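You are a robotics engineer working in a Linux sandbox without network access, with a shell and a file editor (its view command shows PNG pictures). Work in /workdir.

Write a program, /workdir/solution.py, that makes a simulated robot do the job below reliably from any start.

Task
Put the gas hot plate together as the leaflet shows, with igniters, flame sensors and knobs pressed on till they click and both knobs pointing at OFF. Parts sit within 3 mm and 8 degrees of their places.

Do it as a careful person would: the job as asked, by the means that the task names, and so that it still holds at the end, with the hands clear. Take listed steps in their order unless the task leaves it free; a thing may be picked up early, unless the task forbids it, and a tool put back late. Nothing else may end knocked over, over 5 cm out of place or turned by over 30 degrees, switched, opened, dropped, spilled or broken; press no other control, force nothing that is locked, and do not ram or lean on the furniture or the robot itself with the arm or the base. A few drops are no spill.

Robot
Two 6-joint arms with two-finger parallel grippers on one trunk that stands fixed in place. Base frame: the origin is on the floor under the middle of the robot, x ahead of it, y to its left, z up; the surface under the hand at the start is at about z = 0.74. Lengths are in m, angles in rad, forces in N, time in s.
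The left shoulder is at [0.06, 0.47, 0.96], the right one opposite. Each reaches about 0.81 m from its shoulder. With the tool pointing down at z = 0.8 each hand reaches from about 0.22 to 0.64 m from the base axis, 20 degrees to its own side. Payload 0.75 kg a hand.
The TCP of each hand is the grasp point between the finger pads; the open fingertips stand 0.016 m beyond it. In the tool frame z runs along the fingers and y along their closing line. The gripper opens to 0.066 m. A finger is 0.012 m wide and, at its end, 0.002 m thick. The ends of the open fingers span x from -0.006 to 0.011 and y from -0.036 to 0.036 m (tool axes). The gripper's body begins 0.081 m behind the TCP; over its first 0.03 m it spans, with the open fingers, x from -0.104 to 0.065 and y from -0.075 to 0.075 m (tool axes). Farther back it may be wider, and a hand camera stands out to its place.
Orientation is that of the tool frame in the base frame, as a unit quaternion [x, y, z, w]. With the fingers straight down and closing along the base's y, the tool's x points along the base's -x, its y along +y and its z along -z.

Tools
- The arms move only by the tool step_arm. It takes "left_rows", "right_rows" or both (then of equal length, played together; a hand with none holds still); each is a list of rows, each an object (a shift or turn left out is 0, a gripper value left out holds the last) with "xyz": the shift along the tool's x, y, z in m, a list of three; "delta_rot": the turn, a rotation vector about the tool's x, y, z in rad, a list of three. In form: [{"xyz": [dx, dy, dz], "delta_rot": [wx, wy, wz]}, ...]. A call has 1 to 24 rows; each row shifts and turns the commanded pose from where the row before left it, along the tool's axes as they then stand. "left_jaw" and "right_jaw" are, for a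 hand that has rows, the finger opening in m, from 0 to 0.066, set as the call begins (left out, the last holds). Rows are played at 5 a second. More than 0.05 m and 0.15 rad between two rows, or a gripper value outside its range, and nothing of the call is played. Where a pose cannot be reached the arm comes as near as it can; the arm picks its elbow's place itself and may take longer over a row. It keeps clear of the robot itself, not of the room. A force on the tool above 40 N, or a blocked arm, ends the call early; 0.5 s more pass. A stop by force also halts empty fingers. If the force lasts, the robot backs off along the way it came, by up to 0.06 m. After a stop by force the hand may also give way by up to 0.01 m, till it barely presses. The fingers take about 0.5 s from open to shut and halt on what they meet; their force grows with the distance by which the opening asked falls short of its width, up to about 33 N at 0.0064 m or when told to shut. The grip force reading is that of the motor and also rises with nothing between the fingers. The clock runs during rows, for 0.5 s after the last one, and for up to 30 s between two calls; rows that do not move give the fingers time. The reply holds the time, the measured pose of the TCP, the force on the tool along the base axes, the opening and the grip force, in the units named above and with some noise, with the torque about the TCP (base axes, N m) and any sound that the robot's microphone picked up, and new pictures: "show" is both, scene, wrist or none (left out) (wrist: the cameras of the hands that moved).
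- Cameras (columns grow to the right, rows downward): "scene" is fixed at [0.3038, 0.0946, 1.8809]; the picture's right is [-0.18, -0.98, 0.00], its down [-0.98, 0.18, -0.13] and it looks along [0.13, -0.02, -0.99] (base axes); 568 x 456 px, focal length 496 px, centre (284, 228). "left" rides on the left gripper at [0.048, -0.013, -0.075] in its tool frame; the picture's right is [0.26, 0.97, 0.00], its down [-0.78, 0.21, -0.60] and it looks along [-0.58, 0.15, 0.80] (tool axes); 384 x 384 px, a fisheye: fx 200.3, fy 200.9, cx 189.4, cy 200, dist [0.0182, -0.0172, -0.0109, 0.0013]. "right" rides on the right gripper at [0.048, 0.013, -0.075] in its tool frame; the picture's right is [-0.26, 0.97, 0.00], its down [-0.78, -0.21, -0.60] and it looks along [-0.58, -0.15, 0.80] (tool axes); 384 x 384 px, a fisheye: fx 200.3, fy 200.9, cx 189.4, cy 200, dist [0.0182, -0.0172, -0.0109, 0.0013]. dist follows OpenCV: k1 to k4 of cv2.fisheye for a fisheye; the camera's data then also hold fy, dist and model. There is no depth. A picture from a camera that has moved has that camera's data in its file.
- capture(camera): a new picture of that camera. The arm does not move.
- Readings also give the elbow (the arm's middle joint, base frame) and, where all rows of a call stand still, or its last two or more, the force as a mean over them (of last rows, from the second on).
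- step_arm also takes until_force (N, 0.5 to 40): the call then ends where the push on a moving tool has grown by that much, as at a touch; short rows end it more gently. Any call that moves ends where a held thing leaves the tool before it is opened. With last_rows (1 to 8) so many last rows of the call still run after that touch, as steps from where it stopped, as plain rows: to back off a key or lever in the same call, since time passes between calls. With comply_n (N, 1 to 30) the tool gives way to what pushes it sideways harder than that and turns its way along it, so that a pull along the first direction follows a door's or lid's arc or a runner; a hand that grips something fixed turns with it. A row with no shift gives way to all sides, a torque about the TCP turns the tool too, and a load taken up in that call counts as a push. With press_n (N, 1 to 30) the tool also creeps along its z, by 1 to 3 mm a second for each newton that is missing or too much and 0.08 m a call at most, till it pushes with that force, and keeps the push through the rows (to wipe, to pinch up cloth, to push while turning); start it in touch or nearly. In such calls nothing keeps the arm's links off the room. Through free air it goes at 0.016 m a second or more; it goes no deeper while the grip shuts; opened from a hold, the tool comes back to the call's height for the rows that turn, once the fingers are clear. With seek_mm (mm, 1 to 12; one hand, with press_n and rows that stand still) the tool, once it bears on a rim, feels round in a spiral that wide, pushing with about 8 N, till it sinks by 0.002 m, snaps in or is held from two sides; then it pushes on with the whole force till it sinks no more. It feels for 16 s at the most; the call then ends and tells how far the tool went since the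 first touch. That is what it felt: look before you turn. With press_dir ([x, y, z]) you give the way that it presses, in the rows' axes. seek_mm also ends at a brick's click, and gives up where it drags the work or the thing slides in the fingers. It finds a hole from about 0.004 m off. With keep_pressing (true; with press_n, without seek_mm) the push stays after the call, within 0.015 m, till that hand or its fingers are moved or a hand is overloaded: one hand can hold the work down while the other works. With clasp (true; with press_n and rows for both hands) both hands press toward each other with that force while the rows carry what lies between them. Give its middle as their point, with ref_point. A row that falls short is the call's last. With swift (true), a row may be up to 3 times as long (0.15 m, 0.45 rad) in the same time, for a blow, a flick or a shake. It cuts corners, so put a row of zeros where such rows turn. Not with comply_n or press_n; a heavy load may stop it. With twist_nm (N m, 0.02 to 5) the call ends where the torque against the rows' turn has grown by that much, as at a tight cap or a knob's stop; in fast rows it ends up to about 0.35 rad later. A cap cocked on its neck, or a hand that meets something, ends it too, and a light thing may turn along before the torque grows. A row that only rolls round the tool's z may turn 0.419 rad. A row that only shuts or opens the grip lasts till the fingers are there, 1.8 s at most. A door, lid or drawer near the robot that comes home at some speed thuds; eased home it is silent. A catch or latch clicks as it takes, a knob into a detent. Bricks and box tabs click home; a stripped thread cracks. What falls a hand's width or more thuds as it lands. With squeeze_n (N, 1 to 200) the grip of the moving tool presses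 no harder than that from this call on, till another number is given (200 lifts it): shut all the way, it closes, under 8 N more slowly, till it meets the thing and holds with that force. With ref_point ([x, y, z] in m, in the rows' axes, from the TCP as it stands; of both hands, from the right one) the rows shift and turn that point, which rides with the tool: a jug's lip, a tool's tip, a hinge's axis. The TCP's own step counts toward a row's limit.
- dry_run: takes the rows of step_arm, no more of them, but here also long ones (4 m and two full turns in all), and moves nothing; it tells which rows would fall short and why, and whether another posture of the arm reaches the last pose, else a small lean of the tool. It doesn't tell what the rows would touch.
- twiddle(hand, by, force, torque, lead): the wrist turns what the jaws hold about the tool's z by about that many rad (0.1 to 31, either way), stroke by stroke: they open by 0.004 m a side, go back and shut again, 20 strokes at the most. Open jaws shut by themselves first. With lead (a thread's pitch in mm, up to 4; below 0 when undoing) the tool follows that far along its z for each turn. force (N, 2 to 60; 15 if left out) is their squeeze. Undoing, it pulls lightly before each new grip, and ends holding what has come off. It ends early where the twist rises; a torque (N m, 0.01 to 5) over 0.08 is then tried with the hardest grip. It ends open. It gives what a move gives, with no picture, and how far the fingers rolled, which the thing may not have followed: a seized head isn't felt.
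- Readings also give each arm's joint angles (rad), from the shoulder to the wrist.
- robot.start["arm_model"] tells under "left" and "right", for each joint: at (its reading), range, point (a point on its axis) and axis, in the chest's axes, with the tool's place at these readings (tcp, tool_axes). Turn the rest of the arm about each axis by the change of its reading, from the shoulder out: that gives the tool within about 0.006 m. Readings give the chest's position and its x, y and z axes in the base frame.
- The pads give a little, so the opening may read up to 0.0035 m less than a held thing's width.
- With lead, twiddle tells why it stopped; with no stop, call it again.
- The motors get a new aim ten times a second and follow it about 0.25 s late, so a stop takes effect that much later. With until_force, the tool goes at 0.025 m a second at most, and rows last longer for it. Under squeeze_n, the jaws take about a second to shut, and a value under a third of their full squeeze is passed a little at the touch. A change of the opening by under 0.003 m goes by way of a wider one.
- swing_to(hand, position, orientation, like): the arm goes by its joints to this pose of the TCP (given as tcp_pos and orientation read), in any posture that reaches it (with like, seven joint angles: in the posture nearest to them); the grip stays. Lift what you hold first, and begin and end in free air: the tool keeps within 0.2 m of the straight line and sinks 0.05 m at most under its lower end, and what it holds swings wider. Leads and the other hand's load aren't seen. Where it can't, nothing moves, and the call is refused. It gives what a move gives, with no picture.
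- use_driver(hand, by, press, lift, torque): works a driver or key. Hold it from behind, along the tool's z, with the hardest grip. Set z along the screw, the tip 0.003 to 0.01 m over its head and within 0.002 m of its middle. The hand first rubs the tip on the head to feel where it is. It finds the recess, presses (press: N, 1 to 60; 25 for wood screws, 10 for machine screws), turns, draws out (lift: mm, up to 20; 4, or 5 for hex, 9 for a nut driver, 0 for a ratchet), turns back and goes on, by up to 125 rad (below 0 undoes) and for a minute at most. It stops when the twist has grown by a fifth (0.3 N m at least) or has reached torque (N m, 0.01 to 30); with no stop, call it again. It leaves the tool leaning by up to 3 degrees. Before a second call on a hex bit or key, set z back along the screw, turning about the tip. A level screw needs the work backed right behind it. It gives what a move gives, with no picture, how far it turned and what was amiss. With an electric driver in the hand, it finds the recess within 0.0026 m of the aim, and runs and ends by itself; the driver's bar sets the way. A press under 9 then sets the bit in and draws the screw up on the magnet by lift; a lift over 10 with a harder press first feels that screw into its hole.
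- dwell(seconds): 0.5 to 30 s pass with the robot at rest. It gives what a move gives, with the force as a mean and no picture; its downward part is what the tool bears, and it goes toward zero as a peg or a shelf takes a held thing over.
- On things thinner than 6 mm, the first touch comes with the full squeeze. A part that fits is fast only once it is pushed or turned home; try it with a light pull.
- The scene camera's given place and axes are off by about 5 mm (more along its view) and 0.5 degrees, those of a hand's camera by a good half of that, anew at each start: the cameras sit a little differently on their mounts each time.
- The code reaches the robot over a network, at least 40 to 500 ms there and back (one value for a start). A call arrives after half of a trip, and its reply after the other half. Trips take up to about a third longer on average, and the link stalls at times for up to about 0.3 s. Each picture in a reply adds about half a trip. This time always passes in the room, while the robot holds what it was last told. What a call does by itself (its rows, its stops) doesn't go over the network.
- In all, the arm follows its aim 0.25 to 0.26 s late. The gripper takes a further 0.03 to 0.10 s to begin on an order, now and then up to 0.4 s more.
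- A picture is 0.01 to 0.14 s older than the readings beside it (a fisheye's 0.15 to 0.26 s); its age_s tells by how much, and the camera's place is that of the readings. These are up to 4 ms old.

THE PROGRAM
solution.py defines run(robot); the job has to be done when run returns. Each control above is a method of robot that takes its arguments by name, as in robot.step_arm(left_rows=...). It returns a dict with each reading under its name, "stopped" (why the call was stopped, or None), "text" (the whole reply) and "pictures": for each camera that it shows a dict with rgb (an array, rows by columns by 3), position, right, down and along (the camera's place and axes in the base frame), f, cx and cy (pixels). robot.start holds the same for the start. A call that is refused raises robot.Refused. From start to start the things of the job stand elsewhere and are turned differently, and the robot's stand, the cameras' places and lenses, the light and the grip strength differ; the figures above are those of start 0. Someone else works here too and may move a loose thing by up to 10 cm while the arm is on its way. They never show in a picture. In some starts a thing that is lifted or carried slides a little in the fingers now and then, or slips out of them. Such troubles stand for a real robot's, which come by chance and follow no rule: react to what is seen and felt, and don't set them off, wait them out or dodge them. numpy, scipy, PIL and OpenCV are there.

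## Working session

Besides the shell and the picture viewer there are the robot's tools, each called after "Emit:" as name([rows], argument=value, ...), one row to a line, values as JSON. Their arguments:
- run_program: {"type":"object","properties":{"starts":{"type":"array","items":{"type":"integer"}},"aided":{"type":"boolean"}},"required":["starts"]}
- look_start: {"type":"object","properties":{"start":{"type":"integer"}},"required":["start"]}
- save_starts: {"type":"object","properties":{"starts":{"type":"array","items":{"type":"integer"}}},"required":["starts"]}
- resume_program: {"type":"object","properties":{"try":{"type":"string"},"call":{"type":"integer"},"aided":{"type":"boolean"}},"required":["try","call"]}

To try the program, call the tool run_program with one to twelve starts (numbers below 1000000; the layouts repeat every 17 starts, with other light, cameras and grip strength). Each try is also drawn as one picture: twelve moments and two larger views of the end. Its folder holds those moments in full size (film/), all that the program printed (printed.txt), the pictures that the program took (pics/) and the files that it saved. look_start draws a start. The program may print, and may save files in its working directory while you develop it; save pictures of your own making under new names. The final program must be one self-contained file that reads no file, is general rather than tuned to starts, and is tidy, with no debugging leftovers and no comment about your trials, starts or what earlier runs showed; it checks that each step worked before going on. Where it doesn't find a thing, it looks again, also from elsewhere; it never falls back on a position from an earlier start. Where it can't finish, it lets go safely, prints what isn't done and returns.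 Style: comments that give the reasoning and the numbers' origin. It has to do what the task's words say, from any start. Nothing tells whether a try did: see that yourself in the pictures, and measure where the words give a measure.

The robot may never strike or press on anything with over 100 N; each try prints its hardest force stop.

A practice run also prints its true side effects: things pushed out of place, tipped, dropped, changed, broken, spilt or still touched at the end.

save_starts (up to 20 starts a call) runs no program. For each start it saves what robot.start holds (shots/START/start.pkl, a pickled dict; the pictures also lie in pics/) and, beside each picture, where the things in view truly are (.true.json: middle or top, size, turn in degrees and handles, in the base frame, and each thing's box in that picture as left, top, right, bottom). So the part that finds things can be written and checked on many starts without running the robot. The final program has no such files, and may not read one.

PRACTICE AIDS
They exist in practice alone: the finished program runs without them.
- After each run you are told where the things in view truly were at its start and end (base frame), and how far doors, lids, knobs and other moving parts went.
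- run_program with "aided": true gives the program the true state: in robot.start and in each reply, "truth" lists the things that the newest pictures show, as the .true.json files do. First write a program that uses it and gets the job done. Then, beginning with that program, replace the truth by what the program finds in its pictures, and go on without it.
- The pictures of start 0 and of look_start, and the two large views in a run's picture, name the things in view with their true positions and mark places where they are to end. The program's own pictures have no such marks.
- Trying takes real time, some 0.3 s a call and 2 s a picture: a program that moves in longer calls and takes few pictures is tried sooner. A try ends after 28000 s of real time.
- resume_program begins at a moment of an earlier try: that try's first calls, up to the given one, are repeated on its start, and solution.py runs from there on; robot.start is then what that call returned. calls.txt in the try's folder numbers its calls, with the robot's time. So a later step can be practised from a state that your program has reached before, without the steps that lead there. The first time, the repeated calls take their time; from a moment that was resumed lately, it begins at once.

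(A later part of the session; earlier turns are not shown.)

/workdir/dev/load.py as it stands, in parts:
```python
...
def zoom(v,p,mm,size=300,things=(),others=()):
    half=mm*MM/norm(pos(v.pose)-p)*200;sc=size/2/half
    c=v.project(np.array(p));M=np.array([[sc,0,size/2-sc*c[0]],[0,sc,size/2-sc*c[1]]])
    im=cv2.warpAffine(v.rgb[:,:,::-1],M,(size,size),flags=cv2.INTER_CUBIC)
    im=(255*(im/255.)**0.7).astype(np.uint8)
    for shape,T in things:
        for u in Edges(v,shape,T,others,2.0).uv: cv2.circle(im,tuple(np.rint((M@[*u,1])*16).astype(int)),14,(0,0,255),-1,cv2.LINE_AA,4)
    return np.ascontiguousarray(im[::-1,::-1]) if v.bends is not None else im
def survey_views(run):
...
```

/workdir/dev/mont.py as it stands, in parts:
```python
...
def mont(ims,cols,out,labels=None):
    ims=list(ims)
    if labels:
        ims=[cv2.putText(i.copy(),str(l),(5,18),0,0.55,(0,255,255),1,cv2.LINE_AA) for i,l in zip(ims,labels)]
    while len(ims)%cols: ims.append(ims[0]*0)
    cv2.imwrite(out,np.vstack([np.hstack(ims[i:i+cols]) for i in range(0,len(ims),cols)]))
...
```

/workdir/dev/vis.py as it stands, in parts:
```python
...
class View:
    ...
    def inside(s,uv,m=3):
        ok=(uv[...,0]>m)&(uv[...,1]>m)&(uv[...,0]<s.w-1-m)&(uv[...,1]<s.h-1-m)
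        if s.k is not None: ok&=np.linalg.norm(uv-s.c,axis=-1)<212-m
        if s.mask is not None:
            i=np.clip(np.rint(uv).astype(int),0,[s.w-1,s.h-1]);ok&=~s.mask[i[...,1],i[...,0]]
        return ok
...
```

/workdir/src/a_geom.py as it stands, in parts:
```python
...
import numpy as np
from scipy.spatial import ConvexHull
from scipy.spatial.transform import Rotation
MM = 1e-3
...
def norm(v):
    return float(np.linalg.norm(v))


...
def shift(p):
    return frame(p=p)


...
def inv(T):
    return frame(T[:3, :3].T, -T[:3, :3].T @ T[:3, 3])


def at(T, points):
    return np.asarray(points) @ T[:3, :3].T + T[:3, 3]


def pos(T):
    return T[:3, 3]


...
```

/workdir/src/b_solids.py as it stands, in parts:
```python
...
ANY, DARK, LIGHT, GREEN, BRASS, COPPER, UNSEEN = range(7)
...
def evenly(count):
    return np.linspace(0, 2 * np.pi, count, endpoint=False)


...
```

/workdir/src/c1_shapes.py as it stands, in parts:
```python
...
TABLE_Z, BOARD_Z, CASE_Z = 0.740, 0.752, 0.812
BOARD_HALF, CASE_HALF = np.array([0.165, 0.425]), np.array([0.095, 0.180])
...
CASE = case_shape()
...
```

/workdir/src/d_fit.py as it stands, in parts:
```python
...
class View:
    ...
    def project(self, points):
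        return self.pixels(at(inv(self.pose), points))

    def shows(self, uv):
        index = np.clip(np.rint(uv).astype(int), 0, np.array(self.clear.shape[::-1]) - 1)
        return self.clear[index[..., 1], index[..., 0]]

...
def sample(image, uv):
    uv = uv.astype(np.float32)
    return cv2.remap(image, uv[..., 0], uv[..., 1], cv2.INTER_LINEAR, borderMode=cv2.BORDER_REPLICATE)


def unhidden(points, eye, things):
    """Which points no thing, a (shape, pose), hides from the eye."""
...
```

View /workdir/runs/012_start0/film.png

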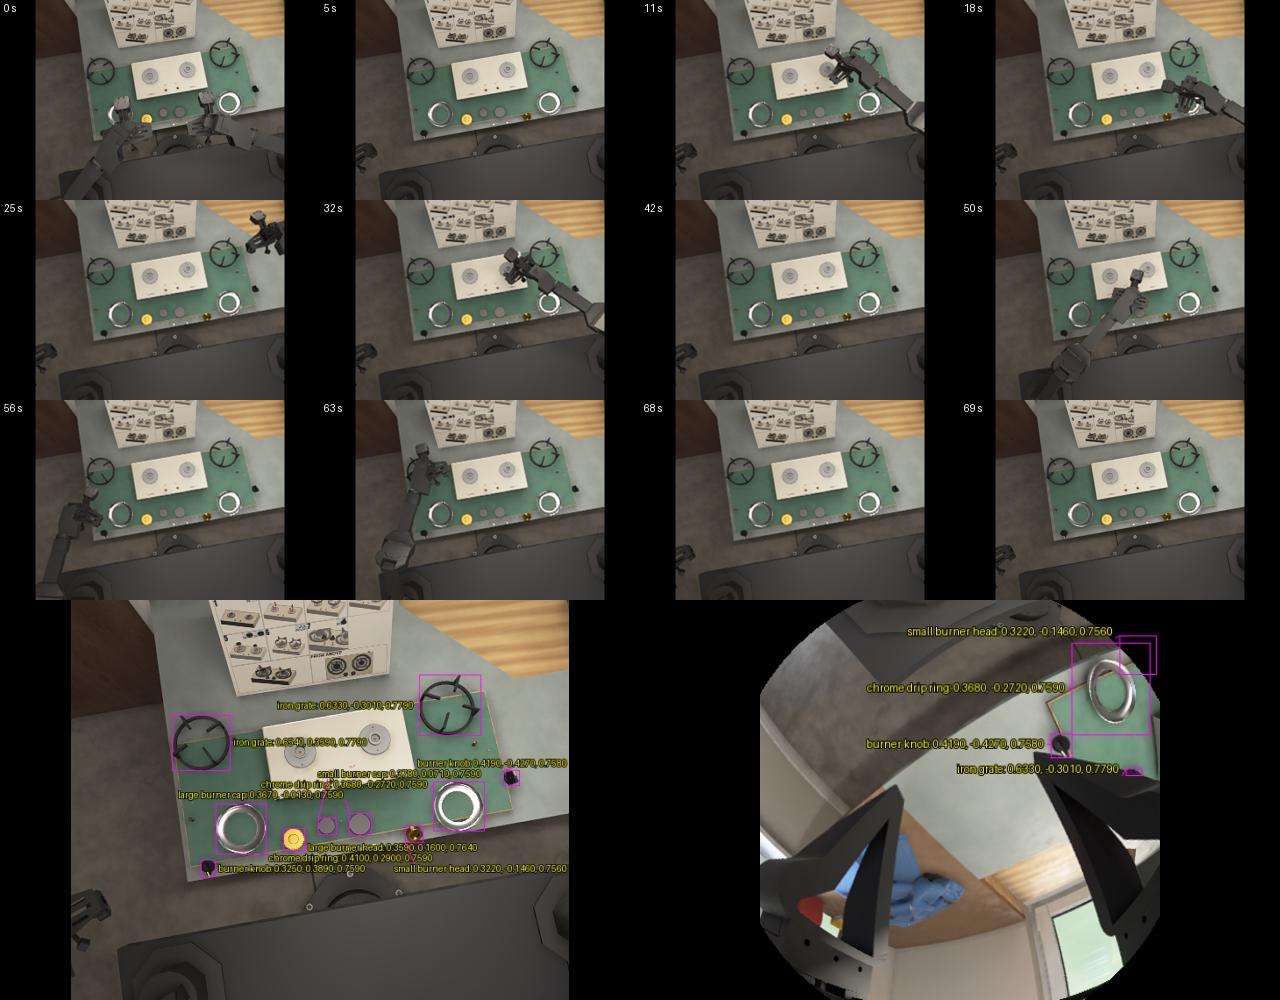

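```bash
cd /workdir && cat > src/g_find.py <<'EOF'


# ---------------------------------------------------------------- finding things

def grid(low, high, pitch, z=0.0):
    x, y = np.meshgrid(np.arange(low[0], high[0], pitch), np.arange(low[1], high[1], pitch), indexing='ij')
    return np.dstack([x, y, np.full_like(x, z)])


def log_colours(view, points):
    """In logarithms, differences between places don't depend on exposure or colour cast."""
    uv = view.project(points)
    return np.log(sample(view.rgb.astype(np.float32), uv) + 8), view.shows(uv)


def beyond(points, pose, half):
    """How far points lie outside a rectangle, seen from above; below zero inside."""
    return (np.abs(at(inv(pose), points)[..., :2]) - half).max(-1)


def floor_under(points, rig):
    return np.select([beyond(points, rig.case, CASE_HALF) < 0, beyond(points, rig.board, BOARD_HALF) < 0],
                     [CASE_Z, BOARD_Z], TABLE_Z)


class Overview:
    """Views blended into one picture from above, in colours relative to the mat's."""

    PITCH = 2 * MM

    def __init__(self, rig, views):
        self.points = at(rig.board, grid((-0.25, -0.60), (0.32, 0.50), self.PITCH))
        floor = floor_under(self.points, rig)
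        self.points[..., 2] = np.maximum(floor, BOARD_Z) + 6 * MM
        total, self.weight = np.zeros(self.points.shape, np.float32), np.full(floor.shape, 1e-6, np.float32)
        for view in views:
            colours, seen = log_colours(view, self.points)
            seen[seen] = unhidden(self.points[seen], pos(view.pose), [(CASE[:2], rig.case)])
            mat = seen & (floor == BOARD_Z)
            if mat.sum() > 500:
                # Near, steep views count most; each fades out toward its borders.
                sight = pos(view.pose) - self.points
                sharpness = view.focal[0] * MM * sight[..., 2] / (sight * sight).sum(-1)
                fade = cv2.distanceTransform(seen.astype(np.uint8), cv2.DIST_L2, 3).clip(0, 8) / 8
                weight = (fade ** 2 * sharpness ** 3 * (1 if view.hand else 0.1)).astype(np.float32)
                total += (colours - np.median(colours[mat], 0)) * weight[..., None]
                self.weight += weight
        self.image = total / self.weight[..., None]
EOF
cat >> dev/load.py <<'EOF'
import json
SHORT={'chrome drip ring':'drip ring','large burner head':'large head','small burner head':'small head','large burner cap':'large cap','small burner cap':'small cap','iron grate':'grate','copper flame sensor':'flame sensor','white igniter':'igniter','burner knob':'knob'}
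def layout(n):
    """true parts in the board's frame: (name, centre, tilt, yaw)"""
    n%=17;L=[t for f in glob.glob(f'/workdir/shots/{n}/pics/*.true.json') for t in json.load(open(f))['things']]
    for r in glob.glob(f'/workdir/runs/012_start{n}'):
        for l in pickle.load(open(r+'/log.pkl','rb'))[1]: L+=l[2].get('truth',[])
    T={(t['name'],round(t['centre'][0],2),round(t['centre'][1],2)):t for t in L}
    b=[t for t in T.values() if 'board' in t['name']][0]['centre']
    return [(SHORT[t['name']],np.array(t['centre'])-[b[0],b[1],BOARD_Z],t['tilt'],t['yaw']) for k,t in sorted(T.items()) if t['name'] in SHORT],np.array(b)
SURV=(0,1,3,6,7,8,10,13,16)
EOF
cat > tmp/t.py <<'EOF'
exec(open('/workdir/dev/load.py').read())
C={};ims=[]
for n in SURV:
    rig,vs,truth=survey_views(f'012_start{n}')
    o=Overview(rig,vs);ims.append(o.image);L,b=layout(n)
    R={k.name:k.radius for k in LEAFLET_ORDER}
    L+=[('table',np.array([0,-.5,0]),0,0),('case',np.array([.055,0,0]),0,0)]
    for name,c,t,y in L:
        if name in('grate','drip ring'): continue
        d=np.hypot(*(o.points-at(rig.board,c))[...,:2].transpose(2,0,1))
        m=o.image[d<max(.003,R.get(name,.02)*.7)].mean(0);C.setdefault(name,[]).append((m.mean(),m[0]-m[1],m[1]-m[2]))
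for k,v in C.items(): print(k);print(np.array(v).T)
im=np.median(ims,0);im=np.clip(128+400*(im-cv2.GaussianBlur(im,(0,0),4)),0,255).astype(np.uint8)[::-1,::-1,::-1]
cv2.imwrite('tmp/a.png',cv2.resize(im,None,fx=2.5,fy=2.5,interpolation=cv2.INTER_CUBIC))
EOF
python3 tmp/t.py
```

```text
knob
[[-0.89 -1.16 -0.54 -0.55 -0.14 -0.52 -0.81 -0.62 -0.9  -0.82 -0.34 -0.65 -0.99 -0.62 -0.69 -0.18 -0.23 -0.55]
 [ 0.27  0.26  0.3   0.28  0.26  0.25  0.27  0.27  0.25  0.27  0.25  0.25  0.26  0.26  0.26  0.25  0.27  0.26]
 [-0.12 -0.11 -0.1  -0.1  -0.11 -0.11 -0.11 -0.11 -0.1  -0.1  -0.15 -0.11 -0.14 -0.13 -0.11 -0.14 -0.1  -0.11]]
flame sensor
[[-0.35 -0.43 -0.17 -0.29 -0.54 -0.39 -0.33 -0.3  -0.49 -0.53 -0.31 -0.19 -0.58 -0.2  -0.41 -0.6  -0.23 -0.48]
 [ 0.56  0.5   0.4   0.6   0.53  0.52  0.44  0.54  0.51  0.5   0.57  0.47  0.48  0.57  0.46  0.49  0.63  0.48]
 [ 0.28  0.3   0.    0.34  0.32  0.28  0.31  0.15  0.3   0.33  0.3   0.18  0.24  0.28  0.16  0.3   0.3   0.26]]
large cap
[[-0.16 -0.38 -0.1  -0.27 -0.22 -0.2  -0.5  -0.4  -0.13]
 [ 0.24  0.27  0.25  0.25  0.25  0.23  0.26  0.24  0.25]
 [-0.12 -0.1  -0.12 -0.12 -0.13 -0.14 -0.12 -0.14 -0.11]]
large head
[[ 0.11 -0.12 -0.03 -0.67 -0.03  0.13 -0.05  0.06 -0.74]
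 [ 0.39  0.46  0.4   0.49  0.37  0.39  0.42  0.38  0.48]
 [ 0.52  0.88  0.72  0.88  0.55  0.56  0.68  0.56  0.83]]
small cap
[[-0.45 -0.47 -0.92 -0.37 -0.86 -0.81 -0.4  -0.39 -0.84]
 [ 0.26  0.28  0.26  0.25  0.27  0.26  0.26  0.25  0.25]
 [-0.12 -0.1  -0.12 -0.12 -0.11 -0.13 -0.13 -0.13 -0.13]]
small head
[[-0.41 -0.43  0.19  0.16 -0.16  0.2  -0.16  0.25  0.16]
 [ 0.41  0.45  0.37  0.4   0.4   0.37  0.5   0.35  0.32]
 [ 0.67  0.64  0.49  0.72  0.7   0.72  0.83  0.59  0.61]]
igniter
[[ 0.73  0.71  0.6   0.28  0.61  0.22  0.54  0.2   0.58  0.62  0.76  0.61  0.65  0.41  0.64  0.55  0.61  0.26]
 [ 0.22  0.23  0.23  0.21  0.19  0.19  0.22  0.19  0.21  0.21  0.23  0.23  0.22  0.22  0.22  0.22  0.23  0.21]
 [-0.11 -0.1  -0.1  -0.05 -0.11 -0.05 -0.09 -0.05 -0.14 -0.15 -0.14 -0.11 -0.11 -0.06 -0.11 -0.09 -0.14 -0.08]]
table
[[ 0.36  0.33  0.3   0.36  0.31  0.34  0.3   0.28  0.29]
 [ 0.23  0.22  0.22  0.22  0.23  0.22  0.22  0.22  0.24]
 [-0.1  -0.12 -0.1  -0.1  -0.09 -0.1  -0.12 -0.11 -0.11]]
case
[[ 0.81  0.84  0.72  0.77  0.69  0.77  0.69  0.79  0.63]
 [ 0.22  0.22  0.23  0.24  0.22  0.24  0.26  0.22  0.24]
 [-0.1  -0.09 -0.07 -0.08 -0.13 -0.09 -0.05 -0.12 -0.14]]
```

View /workdir/tmp/a.png

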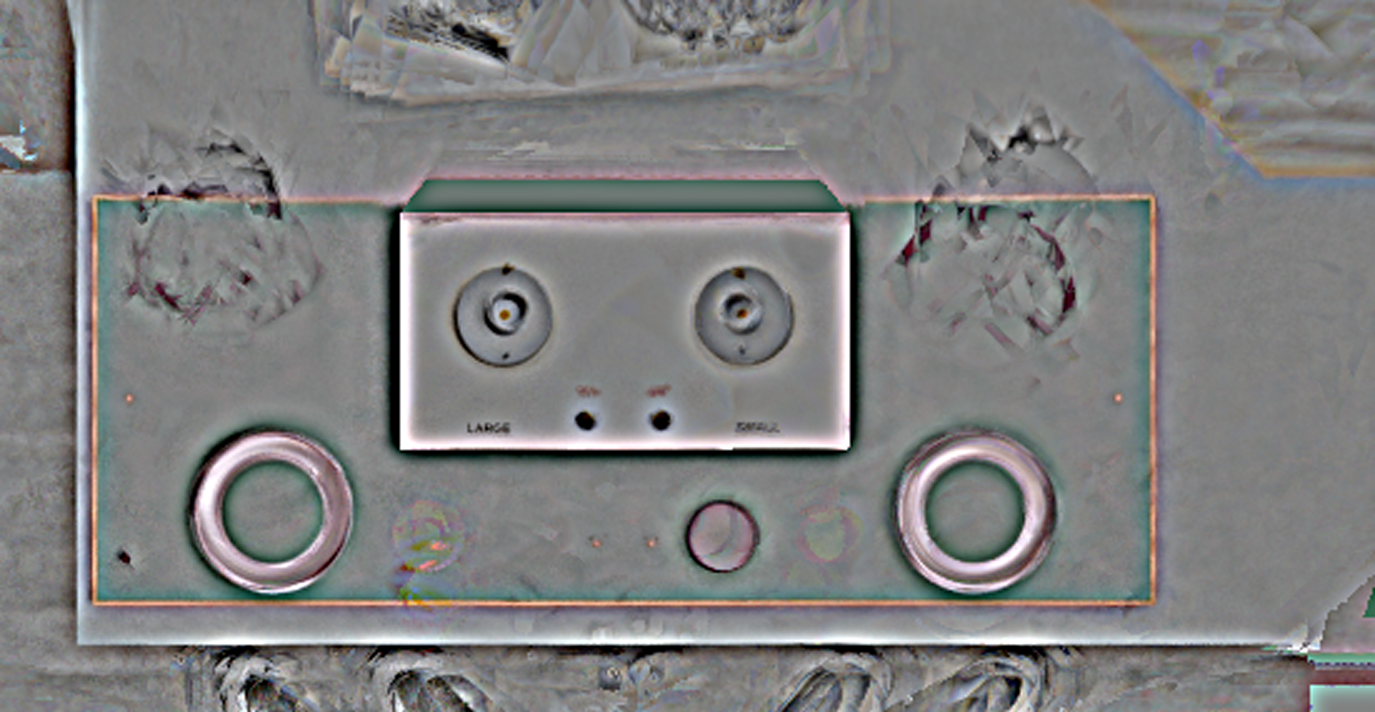

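```bash
cd /workdir && python3 - <<'EOF'
import re
s=open('src/g_find.py').read()
s+='''
    def candidates(self, kind, free):
        """Places where a round patch of the kind's colour stands out on nearly all sides."""
        body, *around = (radius * MM / self.PITCH for radius in kind.radii)
        image = cv2.GaussianBlur(self.image, (0, 0), 0.7) @ COLOUR_AXES
        mean, deviation = COLOURS[kind.tone]
        likely = np.exp(-0.5 * (((image - mean) / deviation) ** 2).sum(-1)) * (self.weight > 1e-4) * free
        steps = []
        for angle in evenly(16):
            def slid(picture, radius):
                return ndimage.shift(picture, (radius * np.cos(angle), radius * np.sin(angle), 0)[:picture.ndim])
            own = slid(image, body)
            step = np.min([np.linalg.norm(own - slid(image, radius), axis=-1) for radius in around], 0)
            steps.append(slid(likely, body) * step / (step + 0.2))
        score = np.sort(steps, 0)[2:9].mean(0)
        peaks = (score == ndimage.maximum_filter(score, 7)) & (score > 0.05)
        order = np.argsort(-score[peaks])
        return self.points[peaks][order], score[peaks][order]
'''
s=s.replace('''                return ndimage.shift(picture, (radius * np.cos(angle), radius * np.sin(angle), 0)[:picture.ndim])''','''                way = np.c_[np.eye(2), radius * np.array([np.cos(angle), np.sin(angle)])]
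                return cv2.warpAffine(picture.astype(np.float32), way, picture.shape[1::-1])''')
s=s.replace('''class Overview:''','''# Brightness, red over green and green over blue, as logarithms of the ratio to the mat's.
COLOUR_AXES = np.array([[1 / 3, 1, 0], [1 / 3, -1, 1], [1 / 3, 0, -1]], np.float32)
COLOURS = {ANY: ((0.2, 0.24, -0.11), (2, 0.12, 0.15)), DARK: ((-0.6, 0.25, -0.12), (0.6, 0.1, 0.12)),
           LIGHT: ((0.65, 0.21, -0.1), (0.35, 0.1, 0.12)), BRASS: ((-0.1, 0.42, 0.68), (0.8, 0.2, 0.35)),
           COPPER: ((-0.35, 0.52, 0.25), (0.5, 0.2, 0.25))}


class Overview:''')
open('src/g_find.py','w').write(s)
s=open('src/a_geom.py').read()
s=s.replace('from scipy.spatial import ConvexHull','from scipy import ndimage\nfrom scipy.spatial import ConvexHull')
open('src/a_geom.py','w').write(s)
EOF
cat > tmp/t.py <<'EOF'
exec(open('/workdir/dev/load.py').read())
for k,r in zip(LEAFLET_ORDER,((2,9),(2,9),(53,35,71),(18,34),(13,28),(19,34),(15,28),(71,63,79),(12,24))): k.radii=r
for n in SURV:
    rig,vs,truth=survey_views(f'012_start{n}')
    o=Overview(rig,vs);L,b=layout(n);free=(at(inv(rig.board),o.points)[...,0]>-.205)&(at(inv(rig.board),o.points)[...,1]<.445)
    out=[];t=time.time()
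    for k in (RING,GRATE,*HEADS,*CAPS,KNOB,SENSOR,IGNITER):
        P,S=o.candidates(k,free);Q=at(inv(rig.board),P);r=[];hit=np.zeros(len(P),bool)
        for name,c,tl,y in L:
            if name==k.name:
                d=np.hypot(*(Q-c)[:,:2].T);i=np.flatnonzero(d<.012)
                hit[i]=1
                r.append(f'{i[0]}:{S[i[0]]:.2f}' if len(i) else 'X')
        out.append(k.name.replace('large','L').replace('small','s')[:6]+' '+' '.join(r)+f' /{S[~hit].max(initial=0):.2f}')
        for name,c,tl,y in L:
            if name==k.name: free=free&(np.hypot(*(o.points-at(rig.board,c))[...,:2].transpose(2,0,1))>k.radius+.002)
    print(n,' | '.join(out),round(time.time()-t,1))
EOF
python3 tmp/t.py
```

```text
0 drip r 1:0.60 0:0.63 /0.30 | grate 0:0.55 1:0.48 /0.05 | L head 0:0.59 /0.44 | s head 0:0.53 /0.14 | L cap 1:0.44 /0.56 | s cap 0:0.65 /0.50 | knob 0:0.61 1:0.48 /0.38 | flame  0:0.69 1:0.67 /0.51 | ignite 0:0.67 1:0.63 /0.42 2.1
1 drip r 1:0.54 0:0.58 /0.30 | grate 1:0.44 0:0.49 /0.00 | L head 0:0.74 /0.35 | s head 0:0.47 /0.32 | L cap 1:0.56 /0.67 | s cap 0:0.67 /0.63 | knob 1:0.56 0:0.65 /0.27 | flame  8:0.38 0:0.62 /0.54 | ignite 0:0.51 2:0.50 /0.43 2.1
3 drip r 0:0.69 1:0.64 /0.32 | grate 1:0.46 0:0.56 /0.06 | L head 0:0.71 /0.50 | s head 0:0.57 /0.14 | L cap 1:0.44 /0.49 | s cap 0:0.60 /0.51 | knob 3:0.35 0:0.66 /0.39 | flame  1:0.66 0:0.68 /0.49 | ignite 0:0.71 60:0.22 /0.44 1.8
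6 drip r 0:0.68 1:0.64 /0.29 | grate 1:0.45 0:0.45 /0.05 | L head 1:0.59 /0.61 | s head 0:0.71 /0.21 | L cap 1:0.50 /0.55 | s cap 0:0.55 /0.55 | knob 1:0.65 0:0.66 /0.30 | flame  0:0.65 1:0.63 /0.50 | ignite 0:0.60 106:0.19 /0.44 2.0
7 drip r 0:0.63 1:0.63 /0.30 | grate 0:0.54 1:0.49 /0.07 | L head 0:0.61 /0.50 | s head 0:0.73 /0.18 | L cap 0:0.49 /0.44 | s cap 1:0.63 /0.66 | knob 1:0.64 0:0.66 /0.38 | flame  0:0.68 1:0.67 /0.49 | ignite 1:0.51 0:0.56 /0.44 1.7
8 drip r 0:0.65 1:0.65 /0.32 | grate 0:0.50 1:0.47 /0.00 | L head 0:0.60 /0.56 | s head 0:0.70 /0.22 | L cap 1:0.44 /0.49 | s cap 0:0.67 /0.59 | knob 1:0.58 0:0.71 /0.36 | flame  0:0.72 3:0.47 /0.49 | ignite 0:0.63 1:0.55 /0.45 1.7
10 drip r 0:0.63 1:0.58 /0.30 | grate 1:0.51 0:0.52 /0.00 | L head 0:0.73 /0.70 | s head 0:0.70 /0.15 | L cap 1:0.62 /0.63 | s cap 0:0.65 /0.62 | knob 1:0.64 0:0.67 /0.29 | flame  1:0.60 0:0.64 /0.57 | ignite 1:0.54 0:0.65 /0.41 1.8
13 drip r 1:0.63 0:0.63 /0.35 | grate 1:0.50 0:0.53 /0.05 | L head 0:0.63 /0.50 | s head 0:0.64 /0.14 | L cap 1:0.57 /0.58 | s cap 0:0.61 /0.56 | knob 0:0.69 1:0.49 /0.33 | flame  1:0.58 0:0.61 /0.47 | ignite 0:0.71 1:0.63 /0.42 1.3
16 drip r 1:0.61 0:0.61 /0.27 | grate 0:0.48 1:0.47 /0.06 | L head 0:0.53 /0.48 | s head 0:0.60 /0.21 | L cap 1:0.46 /0.57 | s cap 0:0.62 /0.59 | knob 1:0.50 0:0.62 /0.37 | flame  1:0.63 0:0.67 /0.48 | ignite 0:0.54 6:0.40 /0.43 1.8
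```

```bash
cd /workdir && cat > tmp/t.py <<'EOF'
exec(open('/workdir/dev/load.py').read())
ims=[]
for n,name,j in ((3,'igniter',0),(6,'igniter',0),(16,'igniter',1),(1,'flame sensor',0),(0,'igniter',0)):
    rig,vs,truth=survey_views(f'012_start{n}')
    o=Overview(rig,vs);L,b=layout(n);c=[c for nm,c,_,_ in L if nm==name][j];p=at(rig.board,c);print(c)
    im=np.clip(np.exp(o.image+np.log([60,95,70]))-8,0,255);im=(255*(im/255)**0.7).astype(np.uint8)[...,::-1]
    i,j=np.unravel_index(np.hypot(*(o.points-p)[...,:2].transpose(2,0,1)).argmin(),o.weight.shape)
    ims.append(cv2.resize(cv2.getRectSubPix(np.ascontiguousarray(im),(40,40),(float(j),float(i)))[::-1,::-1],(200,200),interpolation=cv2.INTER_CUBIC))
    ok=[v for v in vs if v.hand and v.shows(v.project(p))];ok.sort(key=lambda v:norm(pos(v.pose)-p))
    z=[zoom(v,p,40,200) for v in ok[:5]];ims+=z+[ims[0]*0]*(5-len(z))
mont(ims,6,'tmp/a.png')
EOF
python3 tmp/t.py
```

```text
[-0.15 -0.02  0.01]
[-0.16  0.01  0.01]
[-0.16 -0.1   0.01]
[-0.03 -0.44  0.  ]
[-0.19 -0.05  0.  ]
```

View /workdir/tmp/a.png

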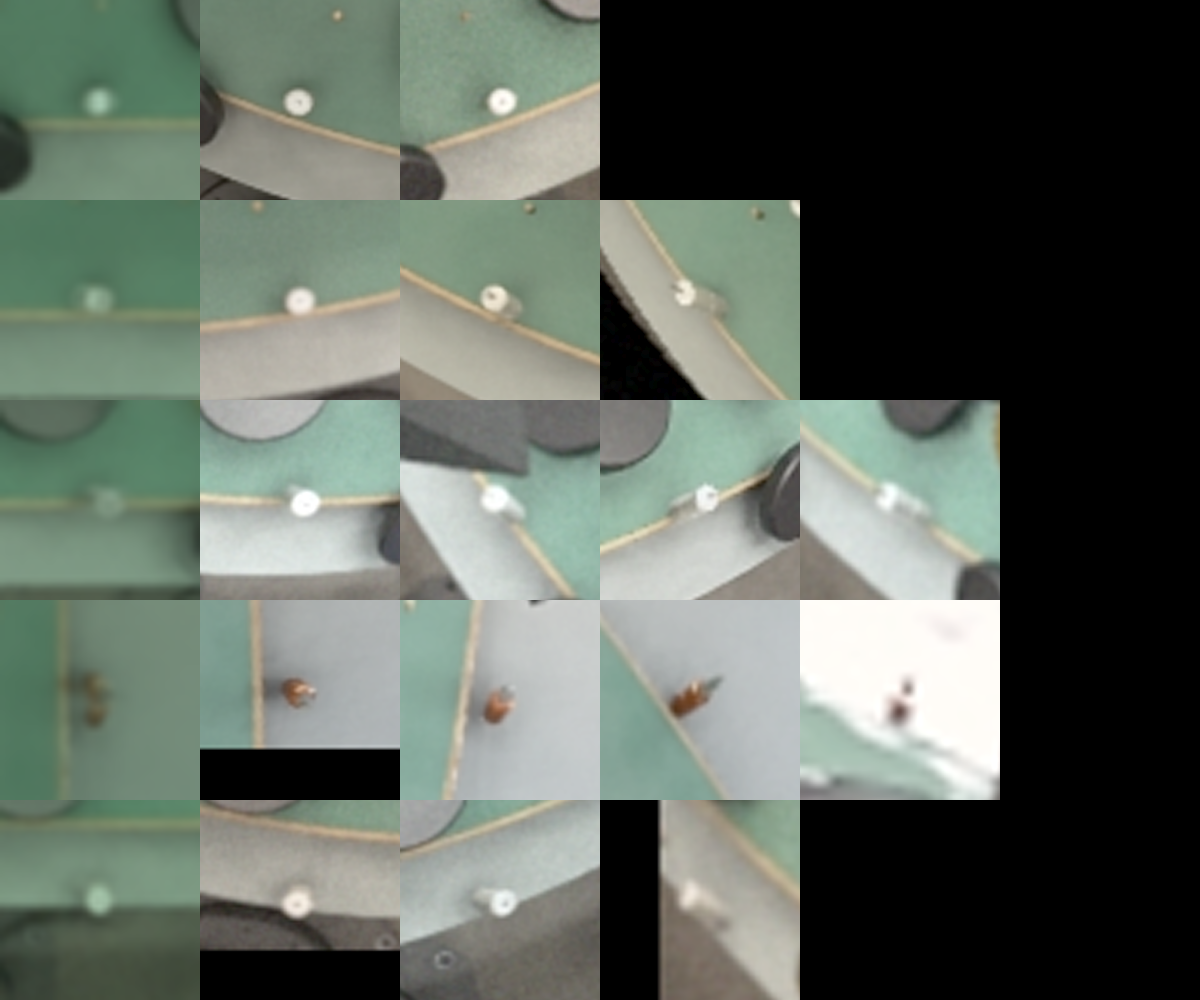

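```bash
cd /workdir && python3 - <<'EOF'
s=open('src/g_find.py').read()
s=s.replace('def __init__(self, rig, views):','def __init__(self, rig, views, height, power=3):').replace('BOARD_Z) + 6 * MM','BOARD_Z) + height').replace('sharpness ** 3','sharpness ** power')
s=s.replace('''        score = np.sort(steps, 0)[2:9].mean(0)
        peaks = (score == ndimage.maximum_filter(score, 7)) & (score > 0.05)
        order = np.argsort(-score[peaks])
        return self.points[peaks][order], score[peaks][order]
''','''        return np.sort(steps, 0)[2:9].mean(0)
''').replace('1e-6, np.float32','1e-12, np.float32').replace('self.weight > 1e-4','self.weight > 1e-10')
open('src/g_find.py','w').write(s)
EOF
cat > tmp/t.py <<'EOF'
exec(open('/workdir/dev/load.py').read())
for k,r in zip(LEAFLET_ORDER,((2,9),(2,9),(53,35,71),(18,34),(13,28),(19,34),(15,28),(71,63,79),(12,24))): k.radii=r
for hs,pw in (((.008,),8),((-.004,.008,.02),3),((-.004,.008,.02),5)):
  out=[]
  for n in SURV:
    rig,vs,truth=survey_views(f'012_start{n}')
    os_=[Overview(rig,vs,h,pw) for h in hs];o=os_[0];L,b=layout(n);B=at(inv(rig.board),o.points);free=(B[...,0]>-.205)&(B[...,1]<.445)&(beyond(o.points,rig.case,CASE_HALF)>.01)&(B[...,0]<.22)
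    for k in (RING,GRATE,*HEADS,*CAPS,KNOB,SENSOR,IGNITER):
      if k in (KNOB,SENSOR,IGNITER):
        score=np.max([o.candidates(k,free) for o in os_],0)
        peaks = (score == ndimage.maximum_filter(score, 9)) & (score > 0.05);order = np.argsort(-score[peaks]);Q=B[peaks][order];S=score[peaks][order]
        r=[];hit=np.zeros(len(Q),bool)
        for name,c,tl,y in L:
            if name==k.name:
                d=np.hypot(*(Q-c)[:,:2].T);i=np.flatnonzero(d<.012)
                hit[i]=1
                r.append(f'{S[i[0]]:.2f}' if len(i) else 'X')
        out.append(' '.join(r)+f' /{S[~hit].max(initial=0):.2f}'+(str(np.rint(Q[~hit][0,:2]*1e3).astype(int)) if k is not KNOB else ''))
      for name,c,tl,y in L:
            if name==k.name: free=free&(np.hypot(*(o.points-at(rig.board,c))[...,:2].transpose(2,0,1))>k.radius+.002)
  print(hs,pw)
  for j in range(3): print(' | '.join(out[j::3]))
EOF
python3 tmp/t.py
```

```text
(0.008,) 8
0.61 0.47 /0.30 | 0.56 0.65 /0.22 | 0.35 0.66 /0.19 | 0.65 0.66 /0.19 | 0.64 0.65 /0.35 | 0.58 0.70 /0.26 | 0.64 0.67 /0.21 | 0.68 0.49 /0.25 | 0.50 0.62 /0.35
0.67 0.61 /0.30[-162  172] | 0.50 0.63 /0.25[-164  190] | 0.66 0.65 /0.22[ 200 -498] | 0.49 0.62 /0.20[-166  196] | 0.67 0.71 /0.22[ 198 -596] | 0.63 0.37 /0.22[ 206 -490] | 0.59 0.63 /0.23[ 200 -598] | 0.50 0.59 /0.28[-164  180] | 0.61 0.67 /0.22[ 198 -594]
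0.68 0.64 /0.41[-198 -526] | 0.53 0.61 /0.42[-200 -550] | 0.72 0.41 /0.25[-192    6] | 0.68 0.49 /0.32[-200 -504] | 0.52 0.56 /0.47[200 110] | 0.64 0.59 /0.43[ 200 -104] | 0.59 0.68 /0.35[-198 -536] | 0.71 0.71 /0.35[ 142 -480] | 0.53 0.55 /0.37[-200 -524]
(-0.004, 0.008, 0.02) 3
0.61 0.49 /0.36 | 0.58 0.66 /0.31 | 0.35 0.66 /0.20 | 0.67 0.66 /0.35 | 0.64 0.67 /0.45 | 0.58 0.71 /0.35 | 0.64 0.67 /0.34 | 0.69 0.49 /0.41 | 0.50 0.62 /0.36
0.70 0.68 /0.35[-162  174] | 0.59 0.65 /0.56[ -48 -434] | 0.68 0.67 /0.20[  32 -378] | 0.65 0.64 /0.32[-202  148] | 0.70 0.70 /0.26[ 180 -474] | 0.71 0.47 /0.33[ 200 -484] | 0.61 0.65 /0.31[  14 -480] | 0.54 0.64 /0.39[-166  180] | 0.63 0.68 /0.35[-184  126]
0.67 0.64 /0.38[-198 -524] | 0.65 0.69 /0.50[-202 -530] | 0.72 0.67 /0.30[216 236] | 0.69 0.71 /0.45[-202 -484] | 0.58 0.56 /0.44[200 138] | 0.63 0.59 /0.43[188 -96] | 0.59 0.65 /0.31[-198 -534] | 0.71 0.74 /0.36[-200 -544] | 0.54 0.60 /0.46[-202 -508]
(-0.004, 0.008, 0.02) 5
0.61 0.49 /0.45 | 0.58 0.66 /0.32 | 0.35 0.66 /0.21 | 0.67 0.66 /0.32 | 0.65 0.67 /0.44 | 0.58 0.70 /0.35 | 0.64 0.67 /0.34 | 0.68 0.49 /0.43 | 0.50 0.62 /0.36
0.69 0.66 /0.34[-162  172] | 0.58 0.64 /0.57[ -48 -434] | 0.67 0.66 /0.21[ 198 -598] | 0.58 0.62 /0.31[-202  148] | 0.70 0.71 /0.22[ 198 -594] | 0.68 0.41 /0.31[ 202 -484] | 0.61 0.64 /0.27[  -6 -484] | 0.52 0.62 /0.34[-164  180] | 0.63 0.68 /0.33[-184  126]
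0.67 0.64 /0.40[-198 -526] | 0.65 0.70 /0.53[-202 -532] | 0.72 0.66 /0.32[216 236] | 0.69 0.71 /0.46[-202 -486] | 0.58 0.56 /0.44[200 138] | 0.63 0.58 /0.44[188 -98] | 0.60 0.67 /0.34[-198 -534] | 0.71 0.74 /0.37[-202 -544] | 0.53 0.61 /0.49[-202 -508]
```

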